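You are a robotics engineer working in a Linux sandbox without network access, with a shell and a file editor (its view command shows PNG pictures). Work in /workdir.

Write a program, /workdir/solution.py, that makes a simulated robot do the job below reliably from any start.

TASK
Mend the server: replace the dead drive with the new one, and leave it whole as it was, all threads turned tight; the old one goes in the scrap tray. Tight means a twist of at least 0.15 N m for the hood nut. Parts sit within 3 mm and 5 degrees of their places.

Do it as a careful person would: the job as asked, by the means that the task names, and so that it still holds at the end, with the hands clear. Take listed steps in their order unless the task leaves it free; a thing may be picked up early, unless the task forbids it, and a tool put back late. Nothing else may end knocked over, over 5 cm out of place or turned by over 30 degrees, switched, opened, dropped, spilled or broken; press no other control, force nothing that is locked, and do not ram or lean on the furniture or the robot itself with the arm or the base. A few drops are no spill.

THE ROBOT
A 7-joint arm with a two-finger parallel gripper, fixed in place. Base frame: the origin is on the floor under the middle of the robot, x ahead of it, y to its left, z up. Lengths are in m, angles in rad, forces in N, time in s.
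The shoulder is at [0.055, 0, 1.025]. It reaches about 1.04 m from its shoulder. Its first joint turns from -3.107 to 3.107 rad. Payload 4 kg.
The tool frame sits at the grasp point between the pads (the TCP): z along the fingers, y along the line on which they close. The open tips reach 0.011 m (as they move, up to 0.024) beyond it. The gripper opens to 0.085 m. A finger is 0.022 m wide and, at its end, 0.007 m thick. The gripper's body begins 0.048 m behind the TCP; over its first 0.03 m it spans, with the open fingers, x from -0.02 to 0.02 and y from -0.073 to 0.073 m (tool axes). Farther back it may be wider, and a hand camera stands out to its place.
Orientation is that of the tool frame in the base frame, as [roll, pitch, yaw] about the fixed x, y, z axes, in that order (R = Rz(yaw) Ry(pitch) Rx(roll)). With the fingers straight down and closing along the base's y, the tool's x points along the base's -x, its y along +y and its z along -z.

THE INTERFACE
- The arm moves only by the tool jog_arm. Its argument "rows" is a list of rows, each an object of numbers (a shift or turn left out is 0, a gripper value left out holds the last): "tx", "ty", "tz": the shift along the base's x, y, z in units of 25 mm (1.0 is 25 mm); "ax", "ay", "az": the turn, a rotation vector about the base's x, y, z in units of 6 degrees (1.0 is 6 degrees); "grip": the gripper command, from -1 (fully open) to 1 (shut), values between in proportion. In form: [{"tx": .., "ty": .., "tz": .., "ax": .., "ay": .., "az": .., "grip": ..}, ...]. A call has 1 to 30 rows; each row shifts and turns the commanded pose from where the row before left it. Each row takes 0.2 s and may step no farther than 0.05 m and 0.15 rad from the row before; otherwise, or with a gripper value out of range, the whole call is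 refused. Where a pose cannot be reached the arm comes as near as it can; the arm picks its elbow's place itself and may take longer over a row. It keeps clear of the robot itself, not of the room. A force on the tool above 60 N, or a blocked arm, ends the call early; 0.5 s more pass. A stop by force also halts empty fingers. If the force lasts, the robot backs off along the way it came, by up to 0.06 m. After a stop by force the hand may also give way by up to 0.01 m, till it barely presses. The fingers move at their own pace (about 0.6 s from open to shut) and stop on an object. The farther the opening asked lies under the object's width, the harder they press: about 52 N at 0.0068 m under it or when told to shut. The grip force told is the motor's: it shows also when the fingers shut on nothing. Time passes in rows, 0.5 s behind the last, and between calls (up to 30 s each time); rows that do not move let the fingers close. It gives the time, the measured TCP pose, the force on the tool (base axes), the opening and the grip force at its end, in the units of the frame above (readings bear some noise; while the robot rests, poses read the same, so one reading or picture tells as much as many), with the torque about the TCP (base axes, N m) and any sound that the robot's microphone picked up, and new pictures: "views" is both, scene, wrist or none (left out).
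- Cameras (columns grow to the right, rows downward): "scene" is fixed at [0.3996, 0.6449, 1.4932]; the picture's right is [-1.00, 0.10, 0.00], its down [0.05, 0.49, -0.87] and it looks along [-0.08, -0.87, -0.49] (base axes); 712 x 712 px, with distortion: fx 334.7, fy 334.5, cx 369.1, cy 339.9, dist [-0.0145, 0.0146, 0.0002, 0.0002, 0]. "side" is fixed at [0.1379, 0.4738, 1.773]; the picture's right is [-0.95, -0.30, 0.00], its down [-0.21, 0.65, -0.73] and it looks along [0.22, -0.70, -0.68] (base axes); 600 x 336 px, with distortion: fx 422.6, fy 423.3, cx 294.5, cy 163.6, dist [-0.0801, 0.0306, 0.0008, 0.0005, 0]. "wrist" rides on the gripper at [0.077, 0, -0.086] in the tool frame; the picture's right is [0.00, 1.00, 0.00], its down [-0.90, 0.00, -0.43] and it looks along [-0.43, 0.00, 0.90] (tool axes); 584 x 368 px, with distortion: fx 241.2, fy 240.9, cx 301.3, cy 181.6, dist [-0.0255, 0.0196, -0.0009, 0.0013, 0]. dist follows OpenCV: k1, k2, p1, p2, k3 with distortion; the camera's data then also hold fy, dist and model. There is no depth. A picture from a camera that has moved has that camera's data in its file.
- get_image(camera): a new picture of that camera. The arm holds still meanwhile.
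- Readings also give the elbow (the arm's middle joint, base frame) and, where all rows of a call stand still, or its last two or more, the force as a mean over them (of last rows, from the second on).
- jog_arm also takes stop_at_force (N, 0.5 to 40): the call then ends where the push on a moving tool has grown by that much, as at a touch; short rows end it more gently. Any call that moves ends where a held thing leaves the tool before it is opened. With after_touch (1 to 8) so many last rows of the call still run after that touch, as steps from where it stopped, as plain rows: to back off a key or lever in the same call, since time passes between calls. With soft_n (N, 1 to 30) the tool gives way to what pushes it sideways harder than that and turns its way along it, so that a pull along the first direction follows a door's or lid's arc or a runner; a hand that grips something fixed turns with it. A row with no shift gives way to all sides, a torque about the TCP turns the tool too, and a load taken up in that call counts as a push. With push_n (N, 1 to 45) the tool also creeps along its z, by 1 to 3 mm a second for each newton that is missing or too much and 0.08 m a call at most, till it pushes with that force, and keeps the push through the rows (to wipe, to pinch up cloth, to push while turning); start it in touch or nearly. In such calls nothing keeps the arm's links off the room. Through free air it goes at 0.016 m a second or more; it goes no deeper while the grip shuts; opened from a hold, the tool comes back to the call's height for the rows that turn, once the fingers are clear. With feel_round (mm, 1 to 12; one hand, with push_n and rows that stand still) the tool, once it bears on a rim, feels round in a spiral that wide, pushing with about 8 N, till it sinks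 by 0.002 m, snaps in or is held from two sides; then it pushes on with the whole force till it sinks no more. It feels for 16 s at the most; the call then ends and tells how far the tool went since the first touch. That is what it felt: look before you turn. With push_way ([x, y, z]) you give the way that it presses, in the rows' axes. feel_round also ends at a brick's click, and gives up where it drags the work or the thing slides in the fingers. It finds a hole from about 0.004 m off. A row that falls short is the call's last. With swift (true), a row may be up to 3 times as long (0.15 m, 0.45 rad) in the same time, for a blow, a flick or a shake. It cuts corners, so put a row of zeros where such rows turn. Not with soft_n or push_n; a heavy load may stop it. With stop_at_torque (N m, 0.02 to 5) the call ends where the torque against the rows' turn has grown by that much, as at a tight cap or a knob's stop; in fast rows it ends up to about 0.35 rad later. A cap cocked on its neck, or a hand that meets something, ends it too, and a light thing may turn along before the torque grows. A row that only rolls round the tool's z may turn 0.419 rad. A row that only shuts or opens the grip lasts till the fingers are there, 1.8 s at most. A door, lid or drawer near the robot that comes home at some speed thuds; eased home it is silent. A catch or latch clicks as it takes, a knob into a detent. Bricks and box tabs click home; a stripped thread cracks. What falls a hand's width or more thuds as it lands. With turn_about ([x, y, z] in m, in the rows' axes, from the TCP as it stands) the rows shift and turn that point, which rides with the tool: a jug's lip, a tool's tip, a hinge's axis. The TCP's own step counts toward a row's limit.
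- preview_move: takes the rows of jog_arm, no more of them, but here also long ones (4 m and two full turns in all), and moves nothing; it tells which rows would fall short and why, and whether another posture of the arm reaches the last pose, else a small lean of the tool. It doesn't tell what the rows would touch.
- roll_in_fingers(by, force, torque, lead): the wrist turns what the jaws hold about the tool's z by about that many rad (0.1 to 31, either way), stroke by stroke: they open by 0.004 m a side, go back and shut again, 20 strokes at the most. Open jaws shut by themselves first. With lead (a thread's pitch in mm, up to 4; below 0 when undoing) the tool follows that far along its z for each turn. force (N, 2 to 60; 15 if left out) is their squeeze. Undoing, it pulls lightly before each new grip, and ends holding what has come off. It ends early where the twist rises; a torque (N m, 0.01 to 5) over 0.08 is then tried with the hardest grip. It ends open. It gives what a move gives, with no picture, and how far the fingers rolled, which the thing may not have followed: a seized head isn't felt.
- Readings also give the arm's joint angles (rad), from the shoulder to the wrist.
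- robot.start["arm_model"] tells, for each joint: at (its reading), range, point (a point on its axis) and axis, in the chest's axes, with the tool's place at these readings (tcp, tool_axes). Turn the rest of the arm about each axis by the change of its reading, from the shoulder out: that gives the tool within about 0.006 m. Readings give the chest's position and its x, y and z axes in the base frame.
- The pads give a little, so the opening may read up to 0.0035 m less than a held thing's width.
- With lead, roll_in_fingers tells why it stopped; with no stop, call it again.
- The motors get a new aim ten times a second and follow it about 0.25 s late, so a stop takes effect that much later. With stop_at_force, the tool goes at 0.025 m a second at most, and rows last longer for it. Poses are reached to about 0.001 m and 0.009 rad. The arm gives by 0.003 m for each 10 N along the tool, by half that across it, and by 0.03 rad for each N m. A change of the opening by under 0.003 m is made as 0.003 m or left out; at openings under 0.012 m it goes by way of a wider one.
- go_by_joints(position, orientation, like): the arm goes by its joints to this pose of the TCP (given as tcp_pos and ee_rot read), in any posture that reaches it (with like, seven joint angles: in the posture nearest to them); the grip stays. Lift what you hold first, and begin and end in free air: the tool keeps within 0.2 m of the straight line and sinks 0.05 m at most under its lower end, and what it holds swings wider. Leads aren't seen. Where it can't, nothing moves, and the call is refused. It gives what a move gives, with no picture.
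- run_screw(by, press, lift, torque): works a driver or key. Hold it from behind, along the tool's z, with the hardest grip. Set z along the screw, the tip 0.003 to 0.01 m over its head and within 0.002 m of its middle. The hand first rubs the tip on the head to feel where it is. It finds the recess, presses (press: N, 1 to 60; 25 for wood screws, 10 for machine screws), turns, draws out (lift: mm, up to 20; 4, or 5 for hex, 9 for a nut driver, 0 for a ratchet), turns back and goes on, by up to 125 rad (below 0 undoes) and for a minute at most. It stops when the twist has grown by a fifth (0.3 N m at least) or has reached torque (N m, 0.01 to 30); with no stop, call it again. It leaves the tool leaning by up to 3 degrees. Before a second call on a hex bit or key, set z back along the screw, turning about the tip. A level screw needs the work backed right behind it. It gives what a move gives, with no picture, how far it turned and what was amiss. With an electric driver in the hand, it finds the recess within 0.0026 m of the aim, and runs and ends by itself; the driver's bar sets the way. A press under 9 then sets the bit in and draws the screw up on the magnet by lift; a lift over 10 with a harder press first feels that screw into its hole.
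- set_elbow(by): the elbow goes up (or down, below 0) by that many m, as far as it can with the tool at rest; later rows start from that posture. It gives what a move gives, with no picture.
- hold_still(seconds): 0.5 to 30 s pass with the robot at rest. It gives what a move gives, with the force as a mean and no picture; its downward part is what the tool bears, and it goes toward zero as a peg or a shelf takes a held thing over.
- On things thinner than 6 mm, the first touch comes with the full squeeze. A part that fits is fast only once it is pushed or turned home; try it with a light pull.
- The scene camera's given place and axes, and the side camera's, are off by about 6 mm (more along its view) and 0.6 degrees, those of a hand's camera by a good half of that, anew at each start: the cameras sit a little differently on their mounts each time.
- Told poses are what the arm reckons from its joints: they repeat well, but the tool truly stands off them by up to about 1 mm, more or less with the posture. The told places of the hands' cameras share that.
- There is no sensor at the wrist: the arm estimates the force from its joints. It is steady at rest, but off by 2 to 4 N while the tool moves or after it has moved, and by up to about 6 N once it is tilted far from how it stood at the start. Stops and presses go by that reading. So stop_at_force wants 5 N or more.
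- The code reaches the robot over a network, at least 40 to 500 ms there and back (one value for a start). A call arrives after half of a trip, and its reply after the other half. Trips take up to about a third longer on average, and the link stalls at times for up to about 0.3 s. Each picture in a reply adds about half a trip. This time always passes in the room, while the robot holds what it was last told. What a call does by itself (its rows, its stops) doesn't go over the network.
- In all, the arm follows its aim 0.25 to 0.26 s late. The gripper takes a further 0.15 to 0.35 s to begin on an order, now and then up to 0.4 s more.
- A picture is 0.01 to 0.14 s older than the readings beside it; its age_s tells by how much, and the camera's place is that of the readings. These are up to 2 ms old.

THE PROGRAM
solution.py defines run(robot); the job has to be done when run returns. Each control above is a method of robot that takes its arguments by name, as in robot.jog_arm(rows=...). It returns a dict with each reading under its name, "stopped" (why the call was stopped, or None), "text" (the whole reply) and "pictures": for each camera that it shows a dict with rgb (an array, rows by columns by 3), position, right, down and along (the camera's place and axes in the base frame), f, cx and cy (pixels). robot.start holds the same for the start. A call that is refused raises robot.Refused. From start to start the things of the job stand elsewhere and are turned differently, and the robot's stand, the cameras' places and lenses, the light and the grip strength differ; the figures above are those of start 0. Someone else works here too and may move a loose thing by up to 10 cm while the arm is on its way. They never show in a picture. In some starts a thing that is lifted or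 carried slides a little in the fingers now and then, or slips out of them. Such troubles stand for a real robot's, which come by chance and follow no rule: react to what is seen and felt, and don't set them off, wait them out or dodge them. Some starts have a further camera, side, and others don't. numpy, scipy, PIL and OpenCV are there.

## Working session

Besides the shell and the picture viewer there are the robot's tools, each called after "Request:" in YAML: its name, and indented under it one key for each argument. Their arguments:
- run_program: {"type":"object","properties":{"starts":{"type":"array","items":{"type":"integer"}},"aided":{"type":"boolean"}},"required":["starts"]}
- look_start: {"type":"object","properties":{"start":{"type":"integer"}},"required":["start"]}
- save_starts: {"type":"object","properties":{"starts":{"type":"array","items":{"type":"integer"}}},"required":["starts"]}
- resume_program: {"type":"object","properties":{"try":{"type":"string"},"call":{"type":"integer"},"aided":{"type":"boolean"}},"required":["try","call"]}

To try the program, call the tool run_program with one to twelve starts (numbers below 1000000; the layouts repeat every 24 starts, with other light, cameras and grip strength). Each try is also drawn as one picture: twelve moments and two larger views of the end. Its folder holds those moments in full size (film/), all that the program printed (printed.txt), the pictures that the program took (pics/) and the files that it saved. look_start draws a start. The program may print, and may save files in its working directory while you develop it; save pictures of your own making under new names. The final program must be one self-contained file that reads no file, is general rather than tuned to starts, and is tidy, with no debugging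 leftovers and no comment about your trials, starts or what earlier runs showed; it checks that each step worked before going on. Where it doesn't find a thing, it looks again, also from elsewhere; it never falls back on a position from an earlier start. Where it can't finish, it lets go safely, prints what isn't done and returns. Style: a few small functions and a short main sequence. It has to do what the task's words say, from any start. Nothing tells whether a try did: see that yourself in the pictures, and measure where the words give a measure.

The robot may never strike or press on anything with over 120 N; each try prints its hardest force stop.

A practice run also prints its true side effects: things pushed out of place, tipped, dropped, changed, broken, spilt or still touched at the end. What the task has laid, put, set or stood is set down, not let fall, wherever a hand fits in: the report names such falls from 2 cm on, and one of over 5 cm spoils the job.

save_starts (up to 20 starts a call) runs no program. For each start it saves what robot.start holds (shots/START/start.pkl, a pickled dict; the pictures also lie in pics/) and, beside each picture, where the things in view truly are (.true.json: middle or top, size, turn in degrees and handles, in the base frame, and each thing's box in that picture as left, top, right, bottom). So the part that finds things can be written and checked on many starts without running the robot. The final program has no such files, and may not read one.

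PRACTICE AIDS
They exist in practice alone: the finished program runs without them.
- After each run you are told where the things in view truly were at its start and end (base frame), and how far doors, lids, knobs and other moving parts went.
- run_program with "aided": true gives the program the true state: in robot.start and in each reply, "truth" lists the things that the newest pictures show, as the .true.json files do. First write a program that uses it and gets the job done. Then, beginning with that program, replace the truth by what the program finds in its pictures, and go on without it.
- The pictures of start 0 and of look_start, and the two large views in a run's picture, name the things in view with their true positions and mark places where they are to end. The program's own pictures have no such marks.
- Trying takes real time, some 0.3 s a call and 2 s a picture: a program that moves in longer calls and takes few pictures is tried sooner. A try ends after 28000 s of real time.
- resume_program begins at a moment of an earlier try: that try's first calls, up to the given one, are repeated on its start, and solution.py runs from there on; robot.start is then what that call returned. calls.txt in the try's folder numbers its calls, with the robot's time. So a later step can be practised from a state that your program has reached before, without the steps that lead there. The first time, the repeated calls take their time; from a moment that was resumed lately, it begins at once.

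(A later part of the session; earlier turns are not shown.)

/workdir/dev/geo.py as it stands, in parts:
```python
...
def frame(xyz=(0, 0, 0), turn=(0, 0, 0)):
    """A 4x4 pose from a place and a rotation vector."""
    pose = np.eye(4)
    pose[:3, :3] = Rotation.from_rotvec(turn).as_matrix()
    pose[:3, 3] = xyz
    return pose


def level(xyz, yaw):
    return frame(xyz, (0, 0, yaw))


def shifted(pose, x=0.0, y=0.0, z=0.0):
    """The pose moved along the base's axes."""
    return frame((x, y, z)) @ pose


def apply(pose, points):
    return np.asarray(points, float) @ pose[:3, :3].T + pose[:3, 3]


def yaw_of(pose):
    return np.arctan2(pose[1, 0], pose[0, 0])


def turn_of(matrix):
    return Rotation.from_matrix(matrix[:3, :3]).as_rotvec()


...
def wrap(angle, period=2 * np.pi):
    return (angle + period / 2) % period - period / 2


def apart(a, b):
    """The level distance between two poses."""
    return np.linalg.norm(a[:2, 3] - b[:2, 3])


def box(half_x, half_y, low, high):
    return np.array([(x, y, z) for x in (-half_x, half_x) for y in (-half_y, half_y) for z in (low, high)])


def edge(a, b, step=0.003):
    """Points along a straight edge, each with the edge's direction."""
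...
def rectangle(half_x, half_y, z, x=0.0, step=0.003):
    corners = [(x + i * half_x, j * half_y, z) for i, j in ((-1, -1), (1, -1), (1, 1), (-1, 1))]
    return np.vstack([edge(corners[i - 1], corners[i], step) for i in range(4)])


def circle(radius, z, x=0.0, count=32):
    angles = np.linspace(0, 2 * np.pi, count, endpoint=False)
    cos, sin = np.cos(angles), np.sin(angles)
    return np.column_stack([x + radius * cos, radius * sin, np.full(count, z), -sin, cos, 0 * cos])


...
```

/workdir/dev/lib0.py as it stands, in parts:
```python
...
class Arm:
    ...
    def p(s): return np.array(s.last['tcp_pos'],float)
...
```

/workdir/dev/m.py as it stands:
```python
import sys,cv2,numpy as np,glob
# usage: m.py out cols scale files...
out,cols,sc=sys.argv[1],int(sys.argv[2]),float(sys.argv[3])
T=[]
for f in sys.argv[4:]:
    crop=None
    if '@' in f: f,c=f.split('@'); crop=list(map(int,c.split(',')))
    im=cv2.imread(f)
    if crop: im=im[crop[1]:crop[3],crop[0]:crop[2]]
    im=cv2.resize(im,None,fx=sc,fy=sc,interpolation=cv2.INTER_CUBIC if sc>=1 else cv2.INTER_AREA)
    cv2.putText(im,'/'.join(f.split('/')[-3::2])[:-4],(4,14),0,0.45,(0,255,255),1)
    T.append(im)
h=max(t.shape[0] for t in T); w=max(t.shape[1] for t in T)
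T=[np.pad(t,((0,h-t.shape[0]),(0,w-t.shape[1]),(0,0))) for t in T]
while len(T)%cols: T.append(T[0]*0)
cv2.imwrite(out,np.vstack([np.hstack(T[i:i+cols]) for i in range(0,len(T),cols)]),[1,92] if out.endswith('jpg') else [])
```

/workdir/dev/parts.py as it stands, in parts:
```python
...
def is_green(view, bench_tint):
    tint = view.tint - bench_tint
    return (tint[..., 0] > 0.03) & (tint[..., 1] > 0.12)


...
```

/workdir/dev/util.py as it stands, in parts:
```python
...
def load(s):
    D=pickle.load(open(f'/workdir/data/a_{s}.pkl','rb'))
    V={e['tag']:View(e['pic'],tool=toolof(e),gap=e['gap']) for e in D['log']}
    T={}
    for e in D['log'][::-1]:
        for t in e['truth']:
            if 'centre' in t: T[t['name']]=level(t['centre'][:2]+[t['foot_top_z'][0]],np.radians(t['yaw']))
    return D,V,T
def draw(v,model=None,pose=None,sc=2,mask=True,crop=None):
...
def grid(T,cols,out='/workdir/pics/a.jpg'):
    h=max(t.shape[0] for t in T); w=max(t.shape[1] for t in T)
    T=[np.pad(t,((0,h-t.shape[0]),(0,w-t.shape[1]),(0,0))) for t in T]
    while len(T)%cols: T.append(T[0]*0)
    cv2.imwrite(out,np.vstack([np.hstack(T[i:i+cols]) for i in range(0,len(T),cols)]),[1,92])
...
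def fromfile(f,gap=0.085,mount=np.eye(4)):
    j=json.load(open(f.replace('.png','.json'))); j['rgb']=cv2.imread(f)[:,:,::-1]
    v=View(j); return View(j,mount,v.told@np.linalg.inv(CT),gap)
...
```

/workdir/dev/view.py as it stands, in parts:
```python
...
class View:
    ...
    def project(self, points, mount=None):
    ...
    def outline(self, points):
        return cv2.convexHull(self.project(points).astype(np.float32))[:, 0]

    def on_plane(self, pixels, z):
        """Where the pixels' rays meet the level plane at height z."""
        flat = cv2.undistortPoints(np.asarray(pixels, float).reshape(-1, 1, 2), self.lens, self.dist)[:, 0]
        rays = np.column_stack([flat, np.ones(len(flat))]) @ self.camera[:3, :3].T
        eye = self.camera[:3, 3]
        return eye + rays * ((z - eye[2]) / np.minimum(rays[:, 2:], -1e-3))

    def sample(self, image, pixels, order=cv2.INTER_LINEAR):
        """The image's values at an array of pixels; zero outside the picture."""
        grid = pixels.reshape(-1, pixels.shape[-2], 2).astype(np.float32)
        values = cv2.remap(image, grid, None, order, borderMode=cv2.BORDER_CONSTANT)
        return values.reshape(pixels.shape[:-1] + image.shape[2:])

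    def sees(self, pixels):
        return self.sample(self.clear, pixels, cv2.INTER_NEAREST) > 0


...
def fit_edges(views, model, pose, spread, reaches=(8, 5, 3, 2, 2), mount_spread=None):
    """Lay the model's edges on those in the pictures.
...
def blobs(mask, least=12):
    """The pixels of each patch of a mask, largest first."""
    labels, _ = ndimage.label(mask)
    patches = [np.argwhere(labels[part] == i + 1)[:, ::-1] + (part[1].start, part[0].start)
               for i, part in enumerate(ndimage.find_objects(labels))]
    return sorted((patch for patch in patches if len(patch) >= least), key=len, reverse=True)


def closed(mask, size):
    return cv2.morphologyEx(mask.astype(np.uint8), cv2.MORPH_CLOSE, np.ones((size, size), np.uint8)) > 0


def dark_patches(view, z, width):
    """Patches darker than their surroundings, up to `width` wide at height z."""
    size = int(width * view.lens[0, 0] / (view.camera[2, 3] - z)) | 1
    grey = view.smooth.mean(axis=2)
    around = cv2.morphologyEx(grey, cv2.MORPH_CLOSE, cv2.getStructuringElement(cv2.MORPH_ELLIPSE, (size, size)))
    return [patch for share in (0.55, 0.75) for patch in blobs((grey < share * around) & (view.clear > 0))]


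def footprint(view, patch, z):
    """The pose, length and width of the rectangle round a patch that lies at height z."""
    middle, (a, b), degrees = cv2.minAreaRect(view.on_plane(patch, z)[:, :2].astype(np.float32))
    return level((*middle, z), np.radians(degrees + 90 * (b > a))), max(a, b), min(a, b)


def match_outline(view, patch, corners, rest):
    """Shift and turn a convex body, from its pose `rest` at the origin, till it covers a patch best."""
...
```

```bash
cd /workdir && python3 dev/m.py pics/a.jpg 3 1 data/r009/{121,122,123,124,125,126,127,128}_wrist.png; ls runs/*/pics | head -80; cat dev/e5.py dev/e6.py
```

```text
runs/009_start0/pics:
121_wrist.json
121_wrist.png
122_wrist.json
122_wrist.png
123_wrist.json
123_wrist.png
124_wrist.json
124_wrist.png
125_wrist.json
125_wrist.png
126_wrist.json
126_wrist.png
127_wrist.json
127_wrist.png
128_wrist.json
128_wrist.png
132_wrist.json
132_wrist.png
136_wrist.json
136_wrist.png
142_wrist.json
142_wrist.png
144_wrist.json
144_wrist.png
146_wrist.json
146_wrist.png
149_wrist.json
149_wrist.png
152_wrist.json
152_wrist.png
155_wrist.json
155_wrist.png
157_wrist.json
157_wrist.png
160_wrist.json
160_wrist.png
163_wrist.json
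163_wrist.png
166_wrist.json
166_wrist.png
169_wrist.json
169_wrist.png
172_wrist.json
172_wrist.png
174_wrist.json
174_wrist.png

runs/010_start1/pics:
000_scene.json
000_scene.png
000_side.json
000_side.png
000_wrist.json
000_wrist.png
002_wrist.json
002_wrist.png
005_wrist.json
005_wrist.png
007_wrist.json
007_wrist.png
010_wrist.json
010_wrist.png
012_wrist.json
012_wrist.png
015_wrist.json
015_wrist.png
017_wrist.json
017_wrist.png
019_wrist.json
019_wrist.png
023_wrist.json
023_wrist.png
026_wrist.json
026_wrist.png
029_wrist.json
029_wrist.png
032_wrist.json
032_wrist.png
034_wrist.json
def run(robot):
    a=Arm(robot); a.n=35
    C=np.array([0.441,-0.4728,0]); yaw=np.radians(-144)
    L=lambda x,y,z: C+Rz(yaw)@np.array([x,y,z])
    r=a.call('roll_in_fingers',by=-12.0,lead=-0.8,force=15)
    assert r['finger_gap']<0.025
    q=dict(verbose=False)
    a.go(a.p+[0,0,0.03],step=0.005,**q)
    a.go(L(0.07,-0.11,0.94),down(yaw+1.5),**q)
    a.go(L(0.07,-0.11,0.94),down(yaw-np.pi/2*0),**q)
    a.go(L(0.17,-0.13,0.94),down(yaw),**q)
    a.go(L(0.17,-0.13,0.78),down(yaw),**q)
    a.go(L(0.17,-0.13,0.755),down(yaw),step=0.002,stop_at_force=6)
    a.grip(0.036,**q)
    a.go(L(0.17,-0.13,0.95),**q); a.pic()
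    a.go(L(0,0,0.95),down(yaw+np.pi/2),**q); a.pic()
    a.go(L(0,0,0.8975),down(yaw+np.pi/2),step=0.006,stop_at_force=8)
    a.call('hold_still',seconds=0.5)
    a.grip(0); a.pic()
    r=a.go(L(0,0,0.98),down(yaw+np.pi/2),step=0.006,stop_at_force=15); show(a.pic(),'case','hood')
    assert not r['stopped']
    a.call('hold_still',seconds=0.5)
    a.go(L(0.40,-0.03,0.98),down(yaw+np.pi/2),**q)
    a.go(L(0.40,-0.03,0.83),down(yaw+np.pi/2),**q)
    a.go(L(0.40,-0.03,0.80),down(yaw+np.pi/2),step=0.002,stop_at_force=6)
    a.grip(0.05); show(a.pic(),'hood')
    a.go(L(0.40,-0.03,0.98),down(yaw+np.pi/2),grip=0.085,**q);a.pic()
    a.go(L(0,0,0.95),down(yaw+np.pi/2),**q); show(a.pic(),'drive','case')
    a.go(L(0,0,0.91),down(yaw+np.pi/2),**q); a.pic()
    a.go(L(0,0,0.95),down(yaw),**q); a.pic()
    a.go(L(0,-0.05,0.90),down(yaw),**q); a.pic()
    a.go(L(0,0,0.90),down(yaw),**q); a.pic()
    a.go(L(0.012,0,0.90),down(yaw),grip=0.021); a.pic()
    a.go(L(0.012,0,0.90),down(yaw))
    a.go(L(0.012,0,0.878),down(yaw),step=0.003,stop_at_force=6); a.pic()
    a.grip(0); a.pic()
    for i in range(8):
        a.call('jog_arm',rows=[row((0,0,0.001))]*2); show(a.pic('side'),'dead','case')
def run(robot):
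    a=Arm(robot); a.n=65
    a.call('hold_still',seconds=0.5)
    C=np.array([0.441,-0.4728,0]); yaw=np.radians(-144)
    L=lambda x,y,z: C+Rz(yaw)@np.array([x,y,z])
    q=dict(verbose=False); R=down(yaw+np.pi/2)
    a.go(L(0.012,0,0.90),R,**q)
    a.go(L(0.012,0,0.845),R,step=0.005,stop_at_force=8); a.pic()
    a.grip(0); a.pic()
    for i in range(6):
        r=a.call('jog_arm',rows=[row((0,0,0.001))]*2,views='wrist'); show(r,'dead','case')
    r=a.go(L(0.012,0,0.98),R,step=0.005,stop_at_force=15); show(a.pic(),'dead','case')
    assert not r['stopped']
    T=np.array([0.573,-0.29,0]); RT=down(np.radians(-135+90))
    a.go(T+[0,0,0.98],RT,**q)
    a.go(T+[0,0,0.85],RT,**q); a.pic()
    a.go(T+[0,0,0.83],RT,step=0.002,stop_at_force=6)
    a.grip(0.085,**q)
    a.go(T+[0,0,0.98],RT,**q); show(a.pic(),'dead')
    N=np.array([0.2475,-0.601,0])
    a.go(N+[0,0,0.98],RT,**q);a.pic()
    a.go(N+[0,0,0.90],RT,**q);a.pic()
    a.go(N+[0,0,0.837],RT,step=0.005,stop_at_force=8)
    a.grip(0); a.pic()
    a.go(N+[0,0,0.98],RT,step=0.005,stop_at_force=15); show(a.pic(),'new','spare')
    a.go(L(0.012,0,0.98),R); show(a.pic(),'new')
    a.go(L(0.012,0,0.93),R,step=0.005,stop_at_force=6); show(a.pic(),'new')
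    a.go(L(0.012,0,0.84),R,step=0.003,stop_at_force=6); show(a.pic(),'new')
    for i in range(4):
        r=a.call('jog_arm',rows=[row((0,0,-0.001))]*2,views='wrist'); show(r,'new')
```

View /workdir/pics/a.jpg

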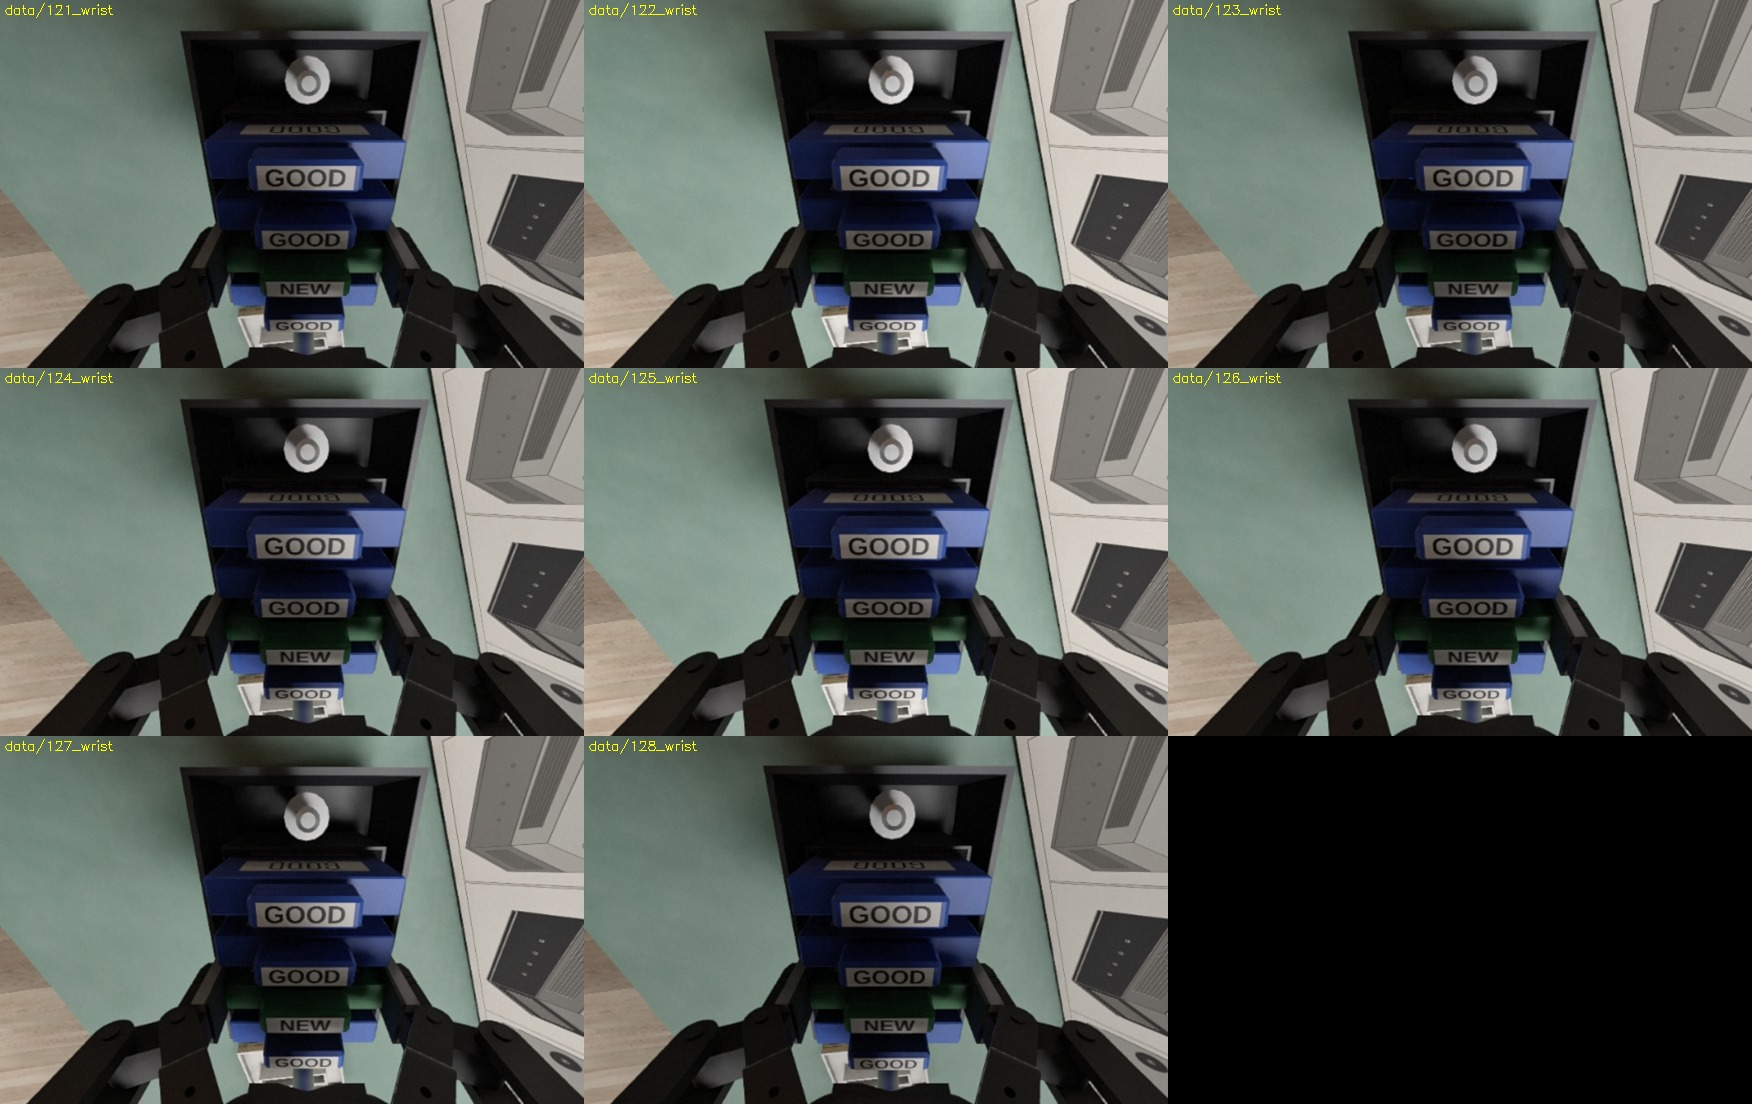

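```bash
cd /workdir && cat > dev/t6.py <<'E'
exec(open('/workdir/dev/util.py').read())
def commonest(values, width):
    near = np.linalg.norm(values[:, None] - values, axis=2) < width
    return values[near[near.sum(axis=1).argmax()]].mean(axis=0)
I=[]
for s in (1,4,6,8,11,13,14,17,19,21):
    D,V,T=load(s)
    v=V['over_server']
    ring=apply(T['server case'],np.vstack([circle(r,0,count=100)[:,:3] for r in (0.15,0.2,0.25,0.3)])); px=v.project(ring); bt=commonest(v.sample(v.tint,px)[v.sees(px)],0.04)
    v=V['over_server' if s not in(14,19,21) else 'd0']
    d=cv2.blur(v.tint,(3,3))-bt
    g=is_green(v,bt)
    im=v.rgb[:,:,::-1].copy()
    m=np.linalg.norm(d,axis=2)
    im[m>0.06]*=0.6; im[m>0.09]=im[m>0.09]*0.3+(0,0,100); im[g]=(0,255,0)
    print(s,np.round(bt,3),np.round(np.median(d[g],0),2))
    I.append(im.astype(np.uint8))
grid(I,3)
E
python3 dev/t6.py
```

```text
1 [0.115 0.096] [0.19 0.21]
4 [0.107 0.088] [0.19 0.19]
6 [0.089 0.114] [0.19 0.2 ]
8 [0.088 0.116] [0.22 0.21]
11 [0.101 0.099] [0.15 0.17]
13 [0.106 0.12 ] [0.21 0.21]
14 [0.158 0.034] [0.3  0.23]
17 [0.124 0.087] [0.18 0.18]
19 [0.111 0.099] [0.22 0.21]
21 [0.112 0.105] [0.26 0.22]
```

View /workdir/pics/a.jpg

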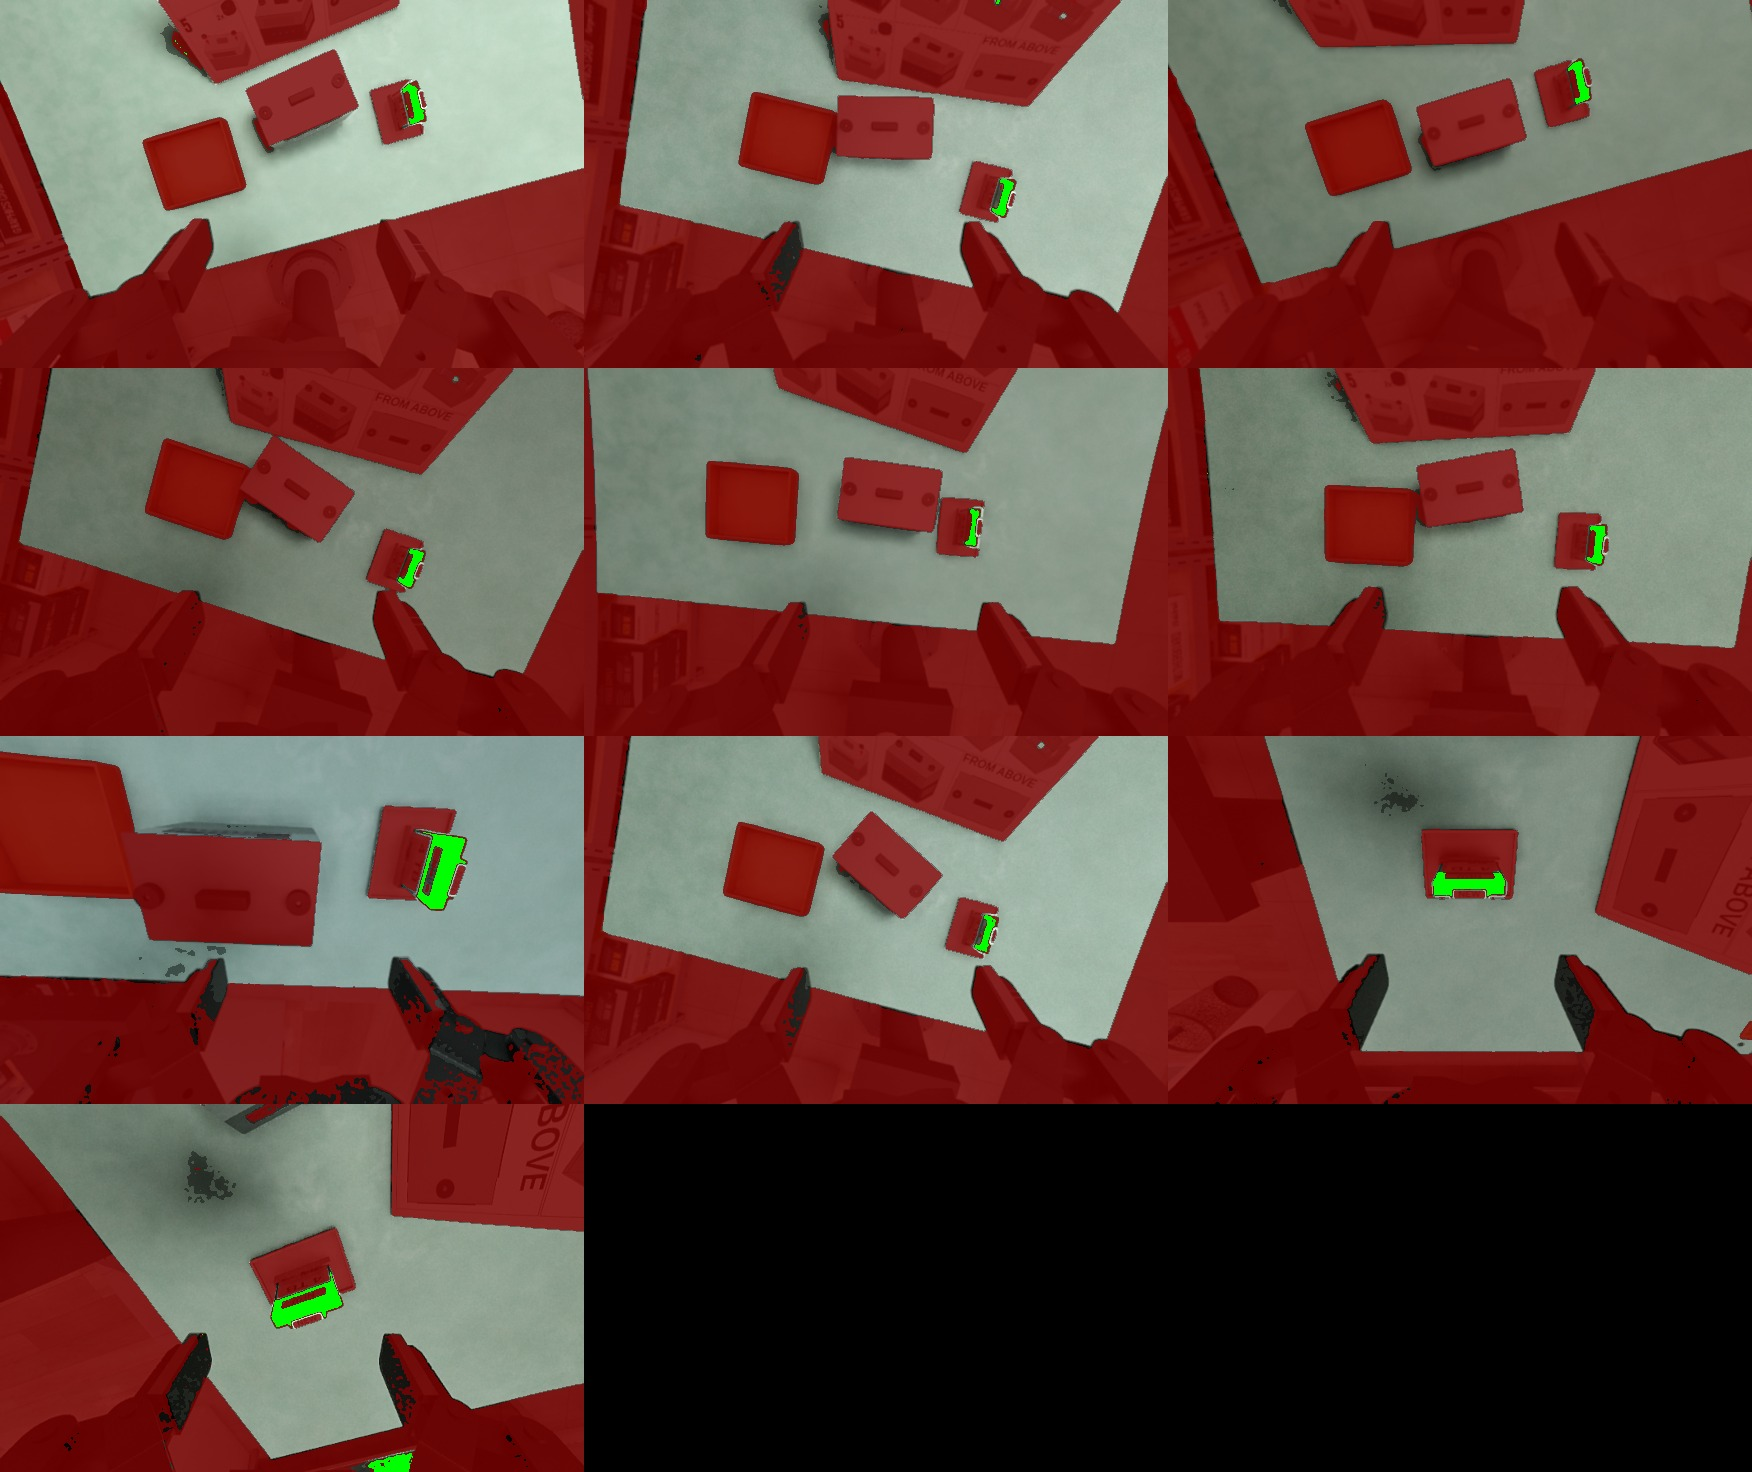

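```bash
cd /workdir && cat > dev/parts.py <<'E'


# ---------------------------------------------------------------- the parts
# Each part's frame lies in the middle of its foot. The server's x runs along the row of bays.

CASE_HEIGHT, HOOD_HEIGHT, HANDLE_HEIGHT, POST_TOP, STUD_TOP = 0.083, 0.049, 0.018, 0.129, 0.142
HOOD_TOP = CASE_HEIGHT + HOOD_HEIGHT
STUDS = (-0.064, 0.064)
BAYS, BAY_FLOOR = (-0.036, -0.012, 0.012, 0.036), 0.012
NUT_WIDTH, NUT_HEIGHT, NUT_PITCH = 0.022, 0.013, 0.8
DRIVE_THICKNESS, DRIVE_WIDTH, DRIVE_BODY, DRIVE_HEIGHT = 0.015, 0.072, 0.1, 0.115
HOLDER_FLOOR, TRAY_FLOOR, TRAY_HEIGHT = 0.004, 0.004, 0.034

DRIVE_HEAD = np.vstack([box(0.0075, 0.036, 0.067, DRIVE_BODY), box(0.006, 0.018, DRIVE_BODY, DRIVE_HEIGHT)])
TRAY_SHAPE = box(0.085, 0.075, 0, TRAY_HEIGHT)
NUT_SHAPE = np.vstack([circle(0.0108, z)[:, :3] for z in (0, NUT_HEIGHT)])

HOOD_EDGES = rectangle(0.08, 0.05, HOOD_HEIGHT)
SERVER_EDGES = rectangle(0.08, 0.05, HOOD_TOP)
CASE_EDGES = np.vstack([rectangle(0.0042, 0.0155, BAY_FLOOR + DRIVE_HEIGHT, x, 0.002) for x in BAYS]
                       + [circle(0.006, POST_TOP, x, 24) for x in STUDS]
                       + [rectangle(0.0765, 0.0465, CASE_HEIGHT, step=0.008)])
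DRIVE_EDGES = np.vstack([rectangle(0.0042, 0.0155, DRIVE_HEIGHT, step=0.0012)]
                        + [edge((-0.0075, y, DRIVE_BODY), (0.0075, y, DRIVE_BODY), 0.0012) for y in (-0.036, 0.036)])


def is_orange(view):
    return (view.tint[..., 0] < -0.3) & (view.tint[..., 1] > 0.4)


def is_red(view):
    return (view.tint[..., 0] < -0.4) & (view.tint[..., 1] < 0.25) & (view.smooth[..., 0] > 50)


def is_blue(view):
    return (view.tint[..., 1] < -0.3) & (view.smooth[..., 2] > 50)


def is_green(view, bench_tint):
    tint = view.tint - bench_tint
    return (tint[..., 0] > 0.03) & (tint[..., 1] > 0.12)


def tint_round(view, pose, radii):
    """The commonest tint on rings round a pose."""
    pixels = view.project(apply(pose, np.vstack([circle(radius, 0, count=100)[:, :3] for radius in radii])))
    tints = view.sample(view.tint, pixels)[view.sees(pixels)]
    if not len(tints):
        return np.zeros(2)
    alike = np.linalg.norm(tints[:, None] - tints, axis=2) < 0.04
    return tints[alike[alike.sum(axis=1).argmax()]].mean(axis=0)


def spot_hoods(view, z, z_spread=0.0):
    """Hoods with their foot near height z: a dark handle amid the right outline."""
    for patch in dark_patches(view, z + HOOD_HEIGHT, 0.04):
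        handle, length, width = footprint(view, patch, z + HOOD_HEIGHT + 0.7 * HANDLE_HEIGHT)
        if 0.03 < length < 0.065 and 0.008 < width < 0.032:
            guess = level((*handle[:2, 3], z), yaw_of(handle))
            pose, share = fit_edges([view], HOOD_EDGES, guess, (0.01, 0.01, z_spread, 0, 0, 0.2))
            if apart(pose, guess) < 0.012:
                yield pose, share


def spot_cases(view, z):
    """Open cases standing at height z, by the blue of the good drives."""
    for patch in blobs(closed(is_blue(view), 15), 200)[:2]:
        middle = view.on_plane([patch.mean(axis=0)], z + BAY_FLOOR + DRIVE_BODY)[0]
        rough = [fit_edges([view], CASE_EDGES, level((*middle[:2], z), yaw) @ frame((x, 0, 0)),
                           (0.01, 0.01, 0, 0, 0, 0.2), reaches=(8, 5, 3))
                 for yaw in np.arange(12) * np.pi / 12 for x in (-0.02, -0.01, 0, 0.01, 0.02)]
        yield fit_edges([view], CASE_EDGES, best(rough)[0], (0.005, 0.005, 0, 0, 0, 0.1), reaches=(3, 2, 2))


def spot_standing_drives(view, mask, z):
    for patch in blobs(closed(mask, 5), 40)[:4]:
        pose, overlap = match_outline(view, patch, DRIVE_HEAD, frame((0, 0, z)))
        if overlap > 0.4:
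            yield best(fit_edges([view], DRIVE_EDGES, pose @ frame((x, 0, 0)), (0.005, 0.005, 0, 0, 0, 0.2),
                                 reaches=(5, 3, 2, 2)) for x in (-0.004, 0, 0.004))


def spot_trays(view, z):
    for patch in blobs(closed(is_orange(view), 5), 400)[:3]:
        yield match_outline(view, patch, TRAY_SHAPE, frame((0, 0, z)))


def spot_nuts(view, z):
    for patch in dark_patches(view, z, 0.04):
        _, length, width = footprint(view, patch, z + NUT_HEIGHT / 2)
        if 0.016 < width and length < 0.04:
            yield match_outline(view, patch, NUT_SHAPE, frame((0, 0, z)))


def best(fits):
    return max(fits, key=lambda fit: fit[1], default=(None, 0))
E
cat > dev/t7.py <<'E'
exec(open('/workdir/dev/util.py').read())
import time
err=lambda P,Q,per=np.pi:(np.round((P[:3,3]-Q[:3,3])*1000,1).tolist(),round(float(np.degrees(wrap(yaw_of(P)-yaw_of(Q),per))),1)) if P is not None else None
for s in (1,4,6,8,11,13,14,17,19,21):
    D,V,T=load(s)
    t0=time.time(); out=[]
    for v in (V['over_tray'],V['over_server']):
        F=[f for z in np.arange(0.62,0.95,0.025) for f in spot_hoods(v,z,0.03)]
        F=[(p,q) for p,q in F if q>0.6 and np.linalg.norm(tint_round(v,p,(0.12,0.15,0.2))-tint_round(v,shifted(p,z=HOOD_HEIGHT),(0.035,)))>0.08]
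        P,q=best(F); out+=[len(F),round(q,2),err(P,T['server hood'])]
    print(s,*out,round(time.time()-t0,1))
    vs=[V[f'c{i}'] for i in range(6)]+[V['nut']]
    P,q=fit_edges(vs[:7],HOOD_EDGES,T['server hood'],[0.01,0.01,0,0,0,0.05],reaches=(16,12,8,5,3,2,2,2),mount_spread=[0.004]*3+[0.008]*3)
    for x in V.values(): x.mount=vs[0].mount
    bt=tint_round(V['over_server'],T['server case'],(0.15,0.2,0.25,0.3)); out=[]
    for tag in ('over_server','over_tray','d0','d1'):
        P,q=best(spot_standing_drives(V[tag],is_green(V[tag],bt),0.744)); out+=[round(q,2),err(P,T['new drive'])]
    print('   ',*out)
M=np.load('data/m0.npy'); C=level((0.441,-0.4728,0.74),np.radians(-144))
for n,gap in((132,0.085),(128,0.072)):
    v=fromfile(f'data/r009/{n}_wrist.png',gap,M); t0=time.time()
    P,q=best(spot_cases(v,0.74)); print(n,round(q,2),err(P,C),round(time.time()-t0,1))
for n,gap in((132,0.085),(152,0.036),(157,0.022),(149,0.04)):
    v=fromfile(f'data/r009/{n}_wrist.png',gap,M); t0=time.time()
    print(n,[(np.round(p[:2,3],4).tolist(),round(q,2)) for p,q in spot_nuts(v,0.74)],round(time.time()-t0,1))
E
python3 dev/t7.py
```

```text
1 3 0.85 ([2.0, 5.1, 1.2], -0.5) 10 1.0 ([2.2, 2.4, -0.2], -0.6) 3.5
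    0.84 ([-0.2, 1.5, 0.0], 3.1) 0.62 ([5.0, 9.2, -0.0], -0.8) 0.21 ([-0.8, 12.1, 0.0], 35.5) 0.55 ([8.3, 5.4, 0.0], 7.6)
4 4 0.97 ([1.8, 5.5, -5.5], -0.2) 12 1.0 ([2.3, 3.2, -5.2], -0.3) 3.5
    0.77 ([9.9, 0.3, -0.0], 1.6) 0.62 ([1.5, -0.7, -0.0], 0.6) 1.0 ([0.1, -0.3, 0.0], 0.3) 0.8 ([0.3, -0.6, 0.0], 0.5)
6 6 0.91 ([2.1, -1.3, 0.8], 0.2) 16 1.0 ([-0.3, -2.5, 1.7], 0.3) 3.8
    0.58 ([2.7, 1.2, 0.0], 0.1) 0.66 ([2.5, 0.7, 0.0], 0.9) 0.96 ([0.7, -0.1, 0.0], 0.4) 0.92 ([0.6, -0.5, 0.0], 0.4)
8 4 0.98 ([8.8, 3.3, 4.4], 0.2) 13 1.0 ([7.9, 0.2, 5.2], 0.3) 4.5
    1.0 ([1.3, 0.5, 0.0], -1.8) 0.0 ([9.8, 2.5, -0.0], 5.9) 1.0 ([0.2, 0.3, 0.0], 0.1) 0.86 ([0.2, 0.3, 0.0], -0.4)
11 6 0.89 ([-3.6, 3.4, 5.9], -0.1) 16 1.0 ([-4.8, 5.2, 4.3], -0.1) 3.7
    0.98 ([1.9, 0.6, -0.0], -0.5) 0.58 ([2.6, 0.6, 0.0], -0.2) 0.97 ([1.0, 1.2, 0.0], -0.1) 0.86 ([0.8, 1.0, 0.0], -0.3)
13 4 0.92 ([4.2, -4.0, 5.1], 0.6) 10 1.0 ([0.8, -4.5, 5.4], 0.6) 3.8
    0.66 ([1.8, -0.2, 0.0], -0.6) 0.52 ([-0.3, 0.1, 0.0], -0.0) 1.0 ([-0.1, 0.1, 0.0], -0.1) 0.92 ([0.2, -0.1, 0.0], -0.3)
14 9 1.0 ([14.9, 5.8, -20.1], 0.5) 3 0.81 ([31.9, -3.9, -38.3], 10.2) 2.6
    0.0 ([-12.6, 0.5, 0.0], -15.2) 0 None 0.89 ([-1.9, 0.1, 0.0], 0.5) 0.92 ([-2.2, -0.2, 0.0], 0.8)
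17 4 0.95 ([-2.8, 3.9, -3.5], 1.2) 15 1.0 ([-1.8, 7.2, -3.8], 1.0) 3.6
    0.8 ([1.1, 1.2, 0.0], 1.9) 0.0 ([9.4, 3.0, 0.0], 5.4) 0.97 ([0.6, 0.2, 0.0], -0.4) 0.86 ([0.0, 0.4, 0.0], -0.4)
19 4 0.94 ([0.2, -0.1, 3.0], -0.1) 12 1.0 ([-1.4, -1.3, 0.8], -0.1) 4.5
    0.9 ([0.6, 0.1, 0.0], -1.9) 0.47 ([366.4, -218.9, 0.0], -0.5) 1.0 ([-0.2, 1.3, -0.0], -0.0) 0.74 ([0.3, 0.1, 0.0], 0.4)
21 3 0.95 ([-1.7, 7.3, 2.5], -0.5) 21 1.0 ([0.2, 6.9, 5.2], -0.4) 3.1
    0.97 ([0.3, 0.2, 0.0], -0.3) 0.89 ([-0.2, -0.2, 0.0], -2.1) 0.92 ([0.4, -0.1, 0.0], 0.4) 0.92 ([0.2, -0.4, 0.0], 0.0)
132 0.66 ([18.7, 13.4, 0.0], -0.3) 0.4
128 0.3 ([-17.3, -44.9, 0.0], 26.5) 0.5
132 [([0.5447, -0.7556], np.float64(0.69)), ([0.2899, -0.2182], np.float64(0.82)), ([0.5454, -0.7552], np.float64(0.68)), ([0.2898, -0.483], np.float64(0.93))] 0.2
152 [([0.286, -0.4831], np.float64(0.8))] 0.1
157 [([0.2263, -0.4652], np.float64(0.73)), ([0.417, -0.0034], np.float64(0.43)), ([0.228, -0.4666], np.float64(0.9)), ([0.1794, -0.3352], np.float64(0.56))] 0.2
149 [([0.5399, -0.759], np.float64(0.72)), ([0.2269, -0.4645], np.float64(0.47)), ([0.541, -0.7583], np.float64(0.7)), ([0.4399, -0.3798], np.float64(0.67)), ([0.2351, -0.4626], np.float64(0.58))] 0.2
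```

```bash
cd /workdir && cat > dev/t8.py <<'E'
exec(open('/workdir/dev/util.py').read())
M=np.load('data/m0.npy'); C=level((0.441,-0.4728,0.74),np.radians(-144))
I=[]
for n,gap in((132,0.085),(128,0.072)):
    v=fromfile(f'data/r009/{n}_wrist.png',gap,M)
    P,q=fit_edges([v],CASE_EDGES,C,(0.005,0.005,0,0,0,0.1),reaches=(3,2,2)); print(q,P[:3,3],np.degrees(yaw_of(P)))
    I.append(draw(v,CASE_EDGES,P,3,crop=(150,10,450,350)))
D,V,T=load(1)
for t in('d0','d1'): I.append(draw(V[t],DRIVE_EDGES,T['new drive'],3,crop=(150,10,450,350)))
grid(I,2)
E
python3 dev/t8.py
```

```text
0.9468085106382979 [ 0.44035131 -0.47322113  0.74      ] -144.31430554419836
0.631578947368421 [ 0.44006346 -0.47340009  0.74      ] -144.37949028695382
```

View /workdir/pics/a.jpg

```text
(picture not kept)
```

```bash
cd /workdir && cat > dev/t8.py <<'E'
exec(open('/workdir/dev/util.py').read())
DOWN = frame(turn=(np.pi, 0, 0))
def hand(xyz, heading=0.0, lean=0.0): return level(xyz, heading) @ frame(turn=(0, -lean, 0)) @ DOWN
def face(x):
    across=[edge((x,-y,z),(x,y,z),0.002) for y,z in ((0.036,0),(0.033,0.067),(0.025,0.076),(0.025,0.092))]
    upright=[edge((x,s*y,lo),(x,s*y,hi),0.002) for s in(-1,1) for y,lo,hi in ((0.036,0,0.07),(0.025,0.076,0.092))]
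    return np.vstack(across+upright)
I=[]
for s in (4,6,8,11,13,17,19,21):
    D,V,T=load(s)
    vs=[V[f'c{i}'] for i in range(6)]+[V['nut']]
    fit_edges(vs,HOOD_EDGES,T['server hood'],[0.01,0.01,0,0,0,0.05],reaches=(16,12,8,5,3,2,2,2),mount_spread=[0.004]*3+[0.008]*3)
    v=V['d3']; v.mount=vs[0].mount
    G=hand((0,0,0.093),np.pi); P0=v.tool@np.linalg.inv(G)
    E=np.vstack([face(-0.0075),rectangle(0.0042, 0.0155, DRIVE_HEIGHT, step=0.002)])
    P,q=fit_edges([v],E,P0,(0.003,0.001,0.003,0.01,0.05,0.01))
    d=np.linalg.inv(P0)@P
    tr=[t for t in D['log'][-1]['truth'] if t['name']=='new drive']
    print(s,round(q,2),np.round(d[:3,3]*1000,1),np.round(turn_of(d),3),'foot',np.round(P[:3,3],4),tr[0]['centre'],tr[0]['foot_top_z'],tr[0]['tilt'])
    if s in(4,6,11,13): I.append(draw(v,E,P,3,crop=(180,130,420,350)))
M=np.load('data/m0.npy')
v=fromfile('data/r009/142_wrist.png',0.014,M); P0=v.tool@np.linalg.inv(hand((0,0,0.0745),np.pi))
E=np.vstack([HOOD_EDGES]+[circle(0.0032,HOOD_HEIGHT,x,16) for x in STUDS])
P,q=fit_edges([v],E,P0,(0.003,0.001,0.003,0.02,0.05,0.02)); d=np.linalg.inv(P0)@P; print(q,np.round(d[:3,3]*1000,1),np.round(turn_of(d),3)); I.append(draw(v,E,P,2,crop=(130,30,490,360)))
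v=fromfile('data/r009/157_wrist.png',0.022,M); P0=v.tool@np.linalg.inv(hand((0,0,0.0255),np.pi))
E=np.vstack([circle(0.0108,0),circle(0.0108,0.013),circle(0.0025,0.013,0,16)]); v.rgb=255*(v.rgb/255)**0.5
I.append(draw(v,E,P0,6,crop=(240,170,360,280)))
grid(I,3)
E
python3 dev/t8.py
```

```text
4 0.91 [ 1.8  0.6 -1.8] [ 0.002 -0.007 -0.003] foot [-0.0515 -0.5497  0.8853] [-0.05, -0.549, 0.944] [0.886, 1.001] 0
6 0.83 [ 0.7 -0.3 -2. ] [-0.005 -0.     0.002] foot [ 0.1933 -0.6578  0.8847] [0.194, -0.657, 0.944] [0.886, 1.001] 0
8 0.8 [ 0.3  0.  -1.6] [0.002 0.008 0.001] foot [-0.0003 -0.5002  0.886 ] [0.0, -0.5, 0.946] [0.888, 1.003] 0
11 0.5 [ 0.3 -0.4 -0.9] [ 0.001 -0.007 -0.001] foot [-0.0466 -0.5547  0.8861] [-0.046, -0.555, 0.944] [0.886, 1.001] 0
13 0.5 [ 1.8 -0.1 -0.3] [ 0.002 -0.015  0.001] foot [-0.1506 -0.5498  0.8862] [-0.149, -0.55, 0.944] [0.886, 1.002] 1
17 0.77 [ 0.7  0.3 -1.6] [-0.    -0.003  0.003] foot [-0.0005 -0.5     0.886 ] [0.0, -0.5, 0.945] [0.887, 1.002] 0
19 0.83 [ 2.2  0.2 -2.2] [-0.003 -0.004 -0.001] foot [-0.0019 -0.5003  0.8852] [-0.001, -0.5, 0.944] [0.886, 1.002] 0
21 0.5 [ 1.2 -0.2 -0.5] [ 0.002 -0.007 -0.   ] foot [ 0.3513 -0.6366  0.858 ] [0.352, -0.636, 0.916] [0.858, 0.974] 1
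0.9878048780487805 [-0.1  0.2  0.4] [-0.002  0.003 -0.004]
```

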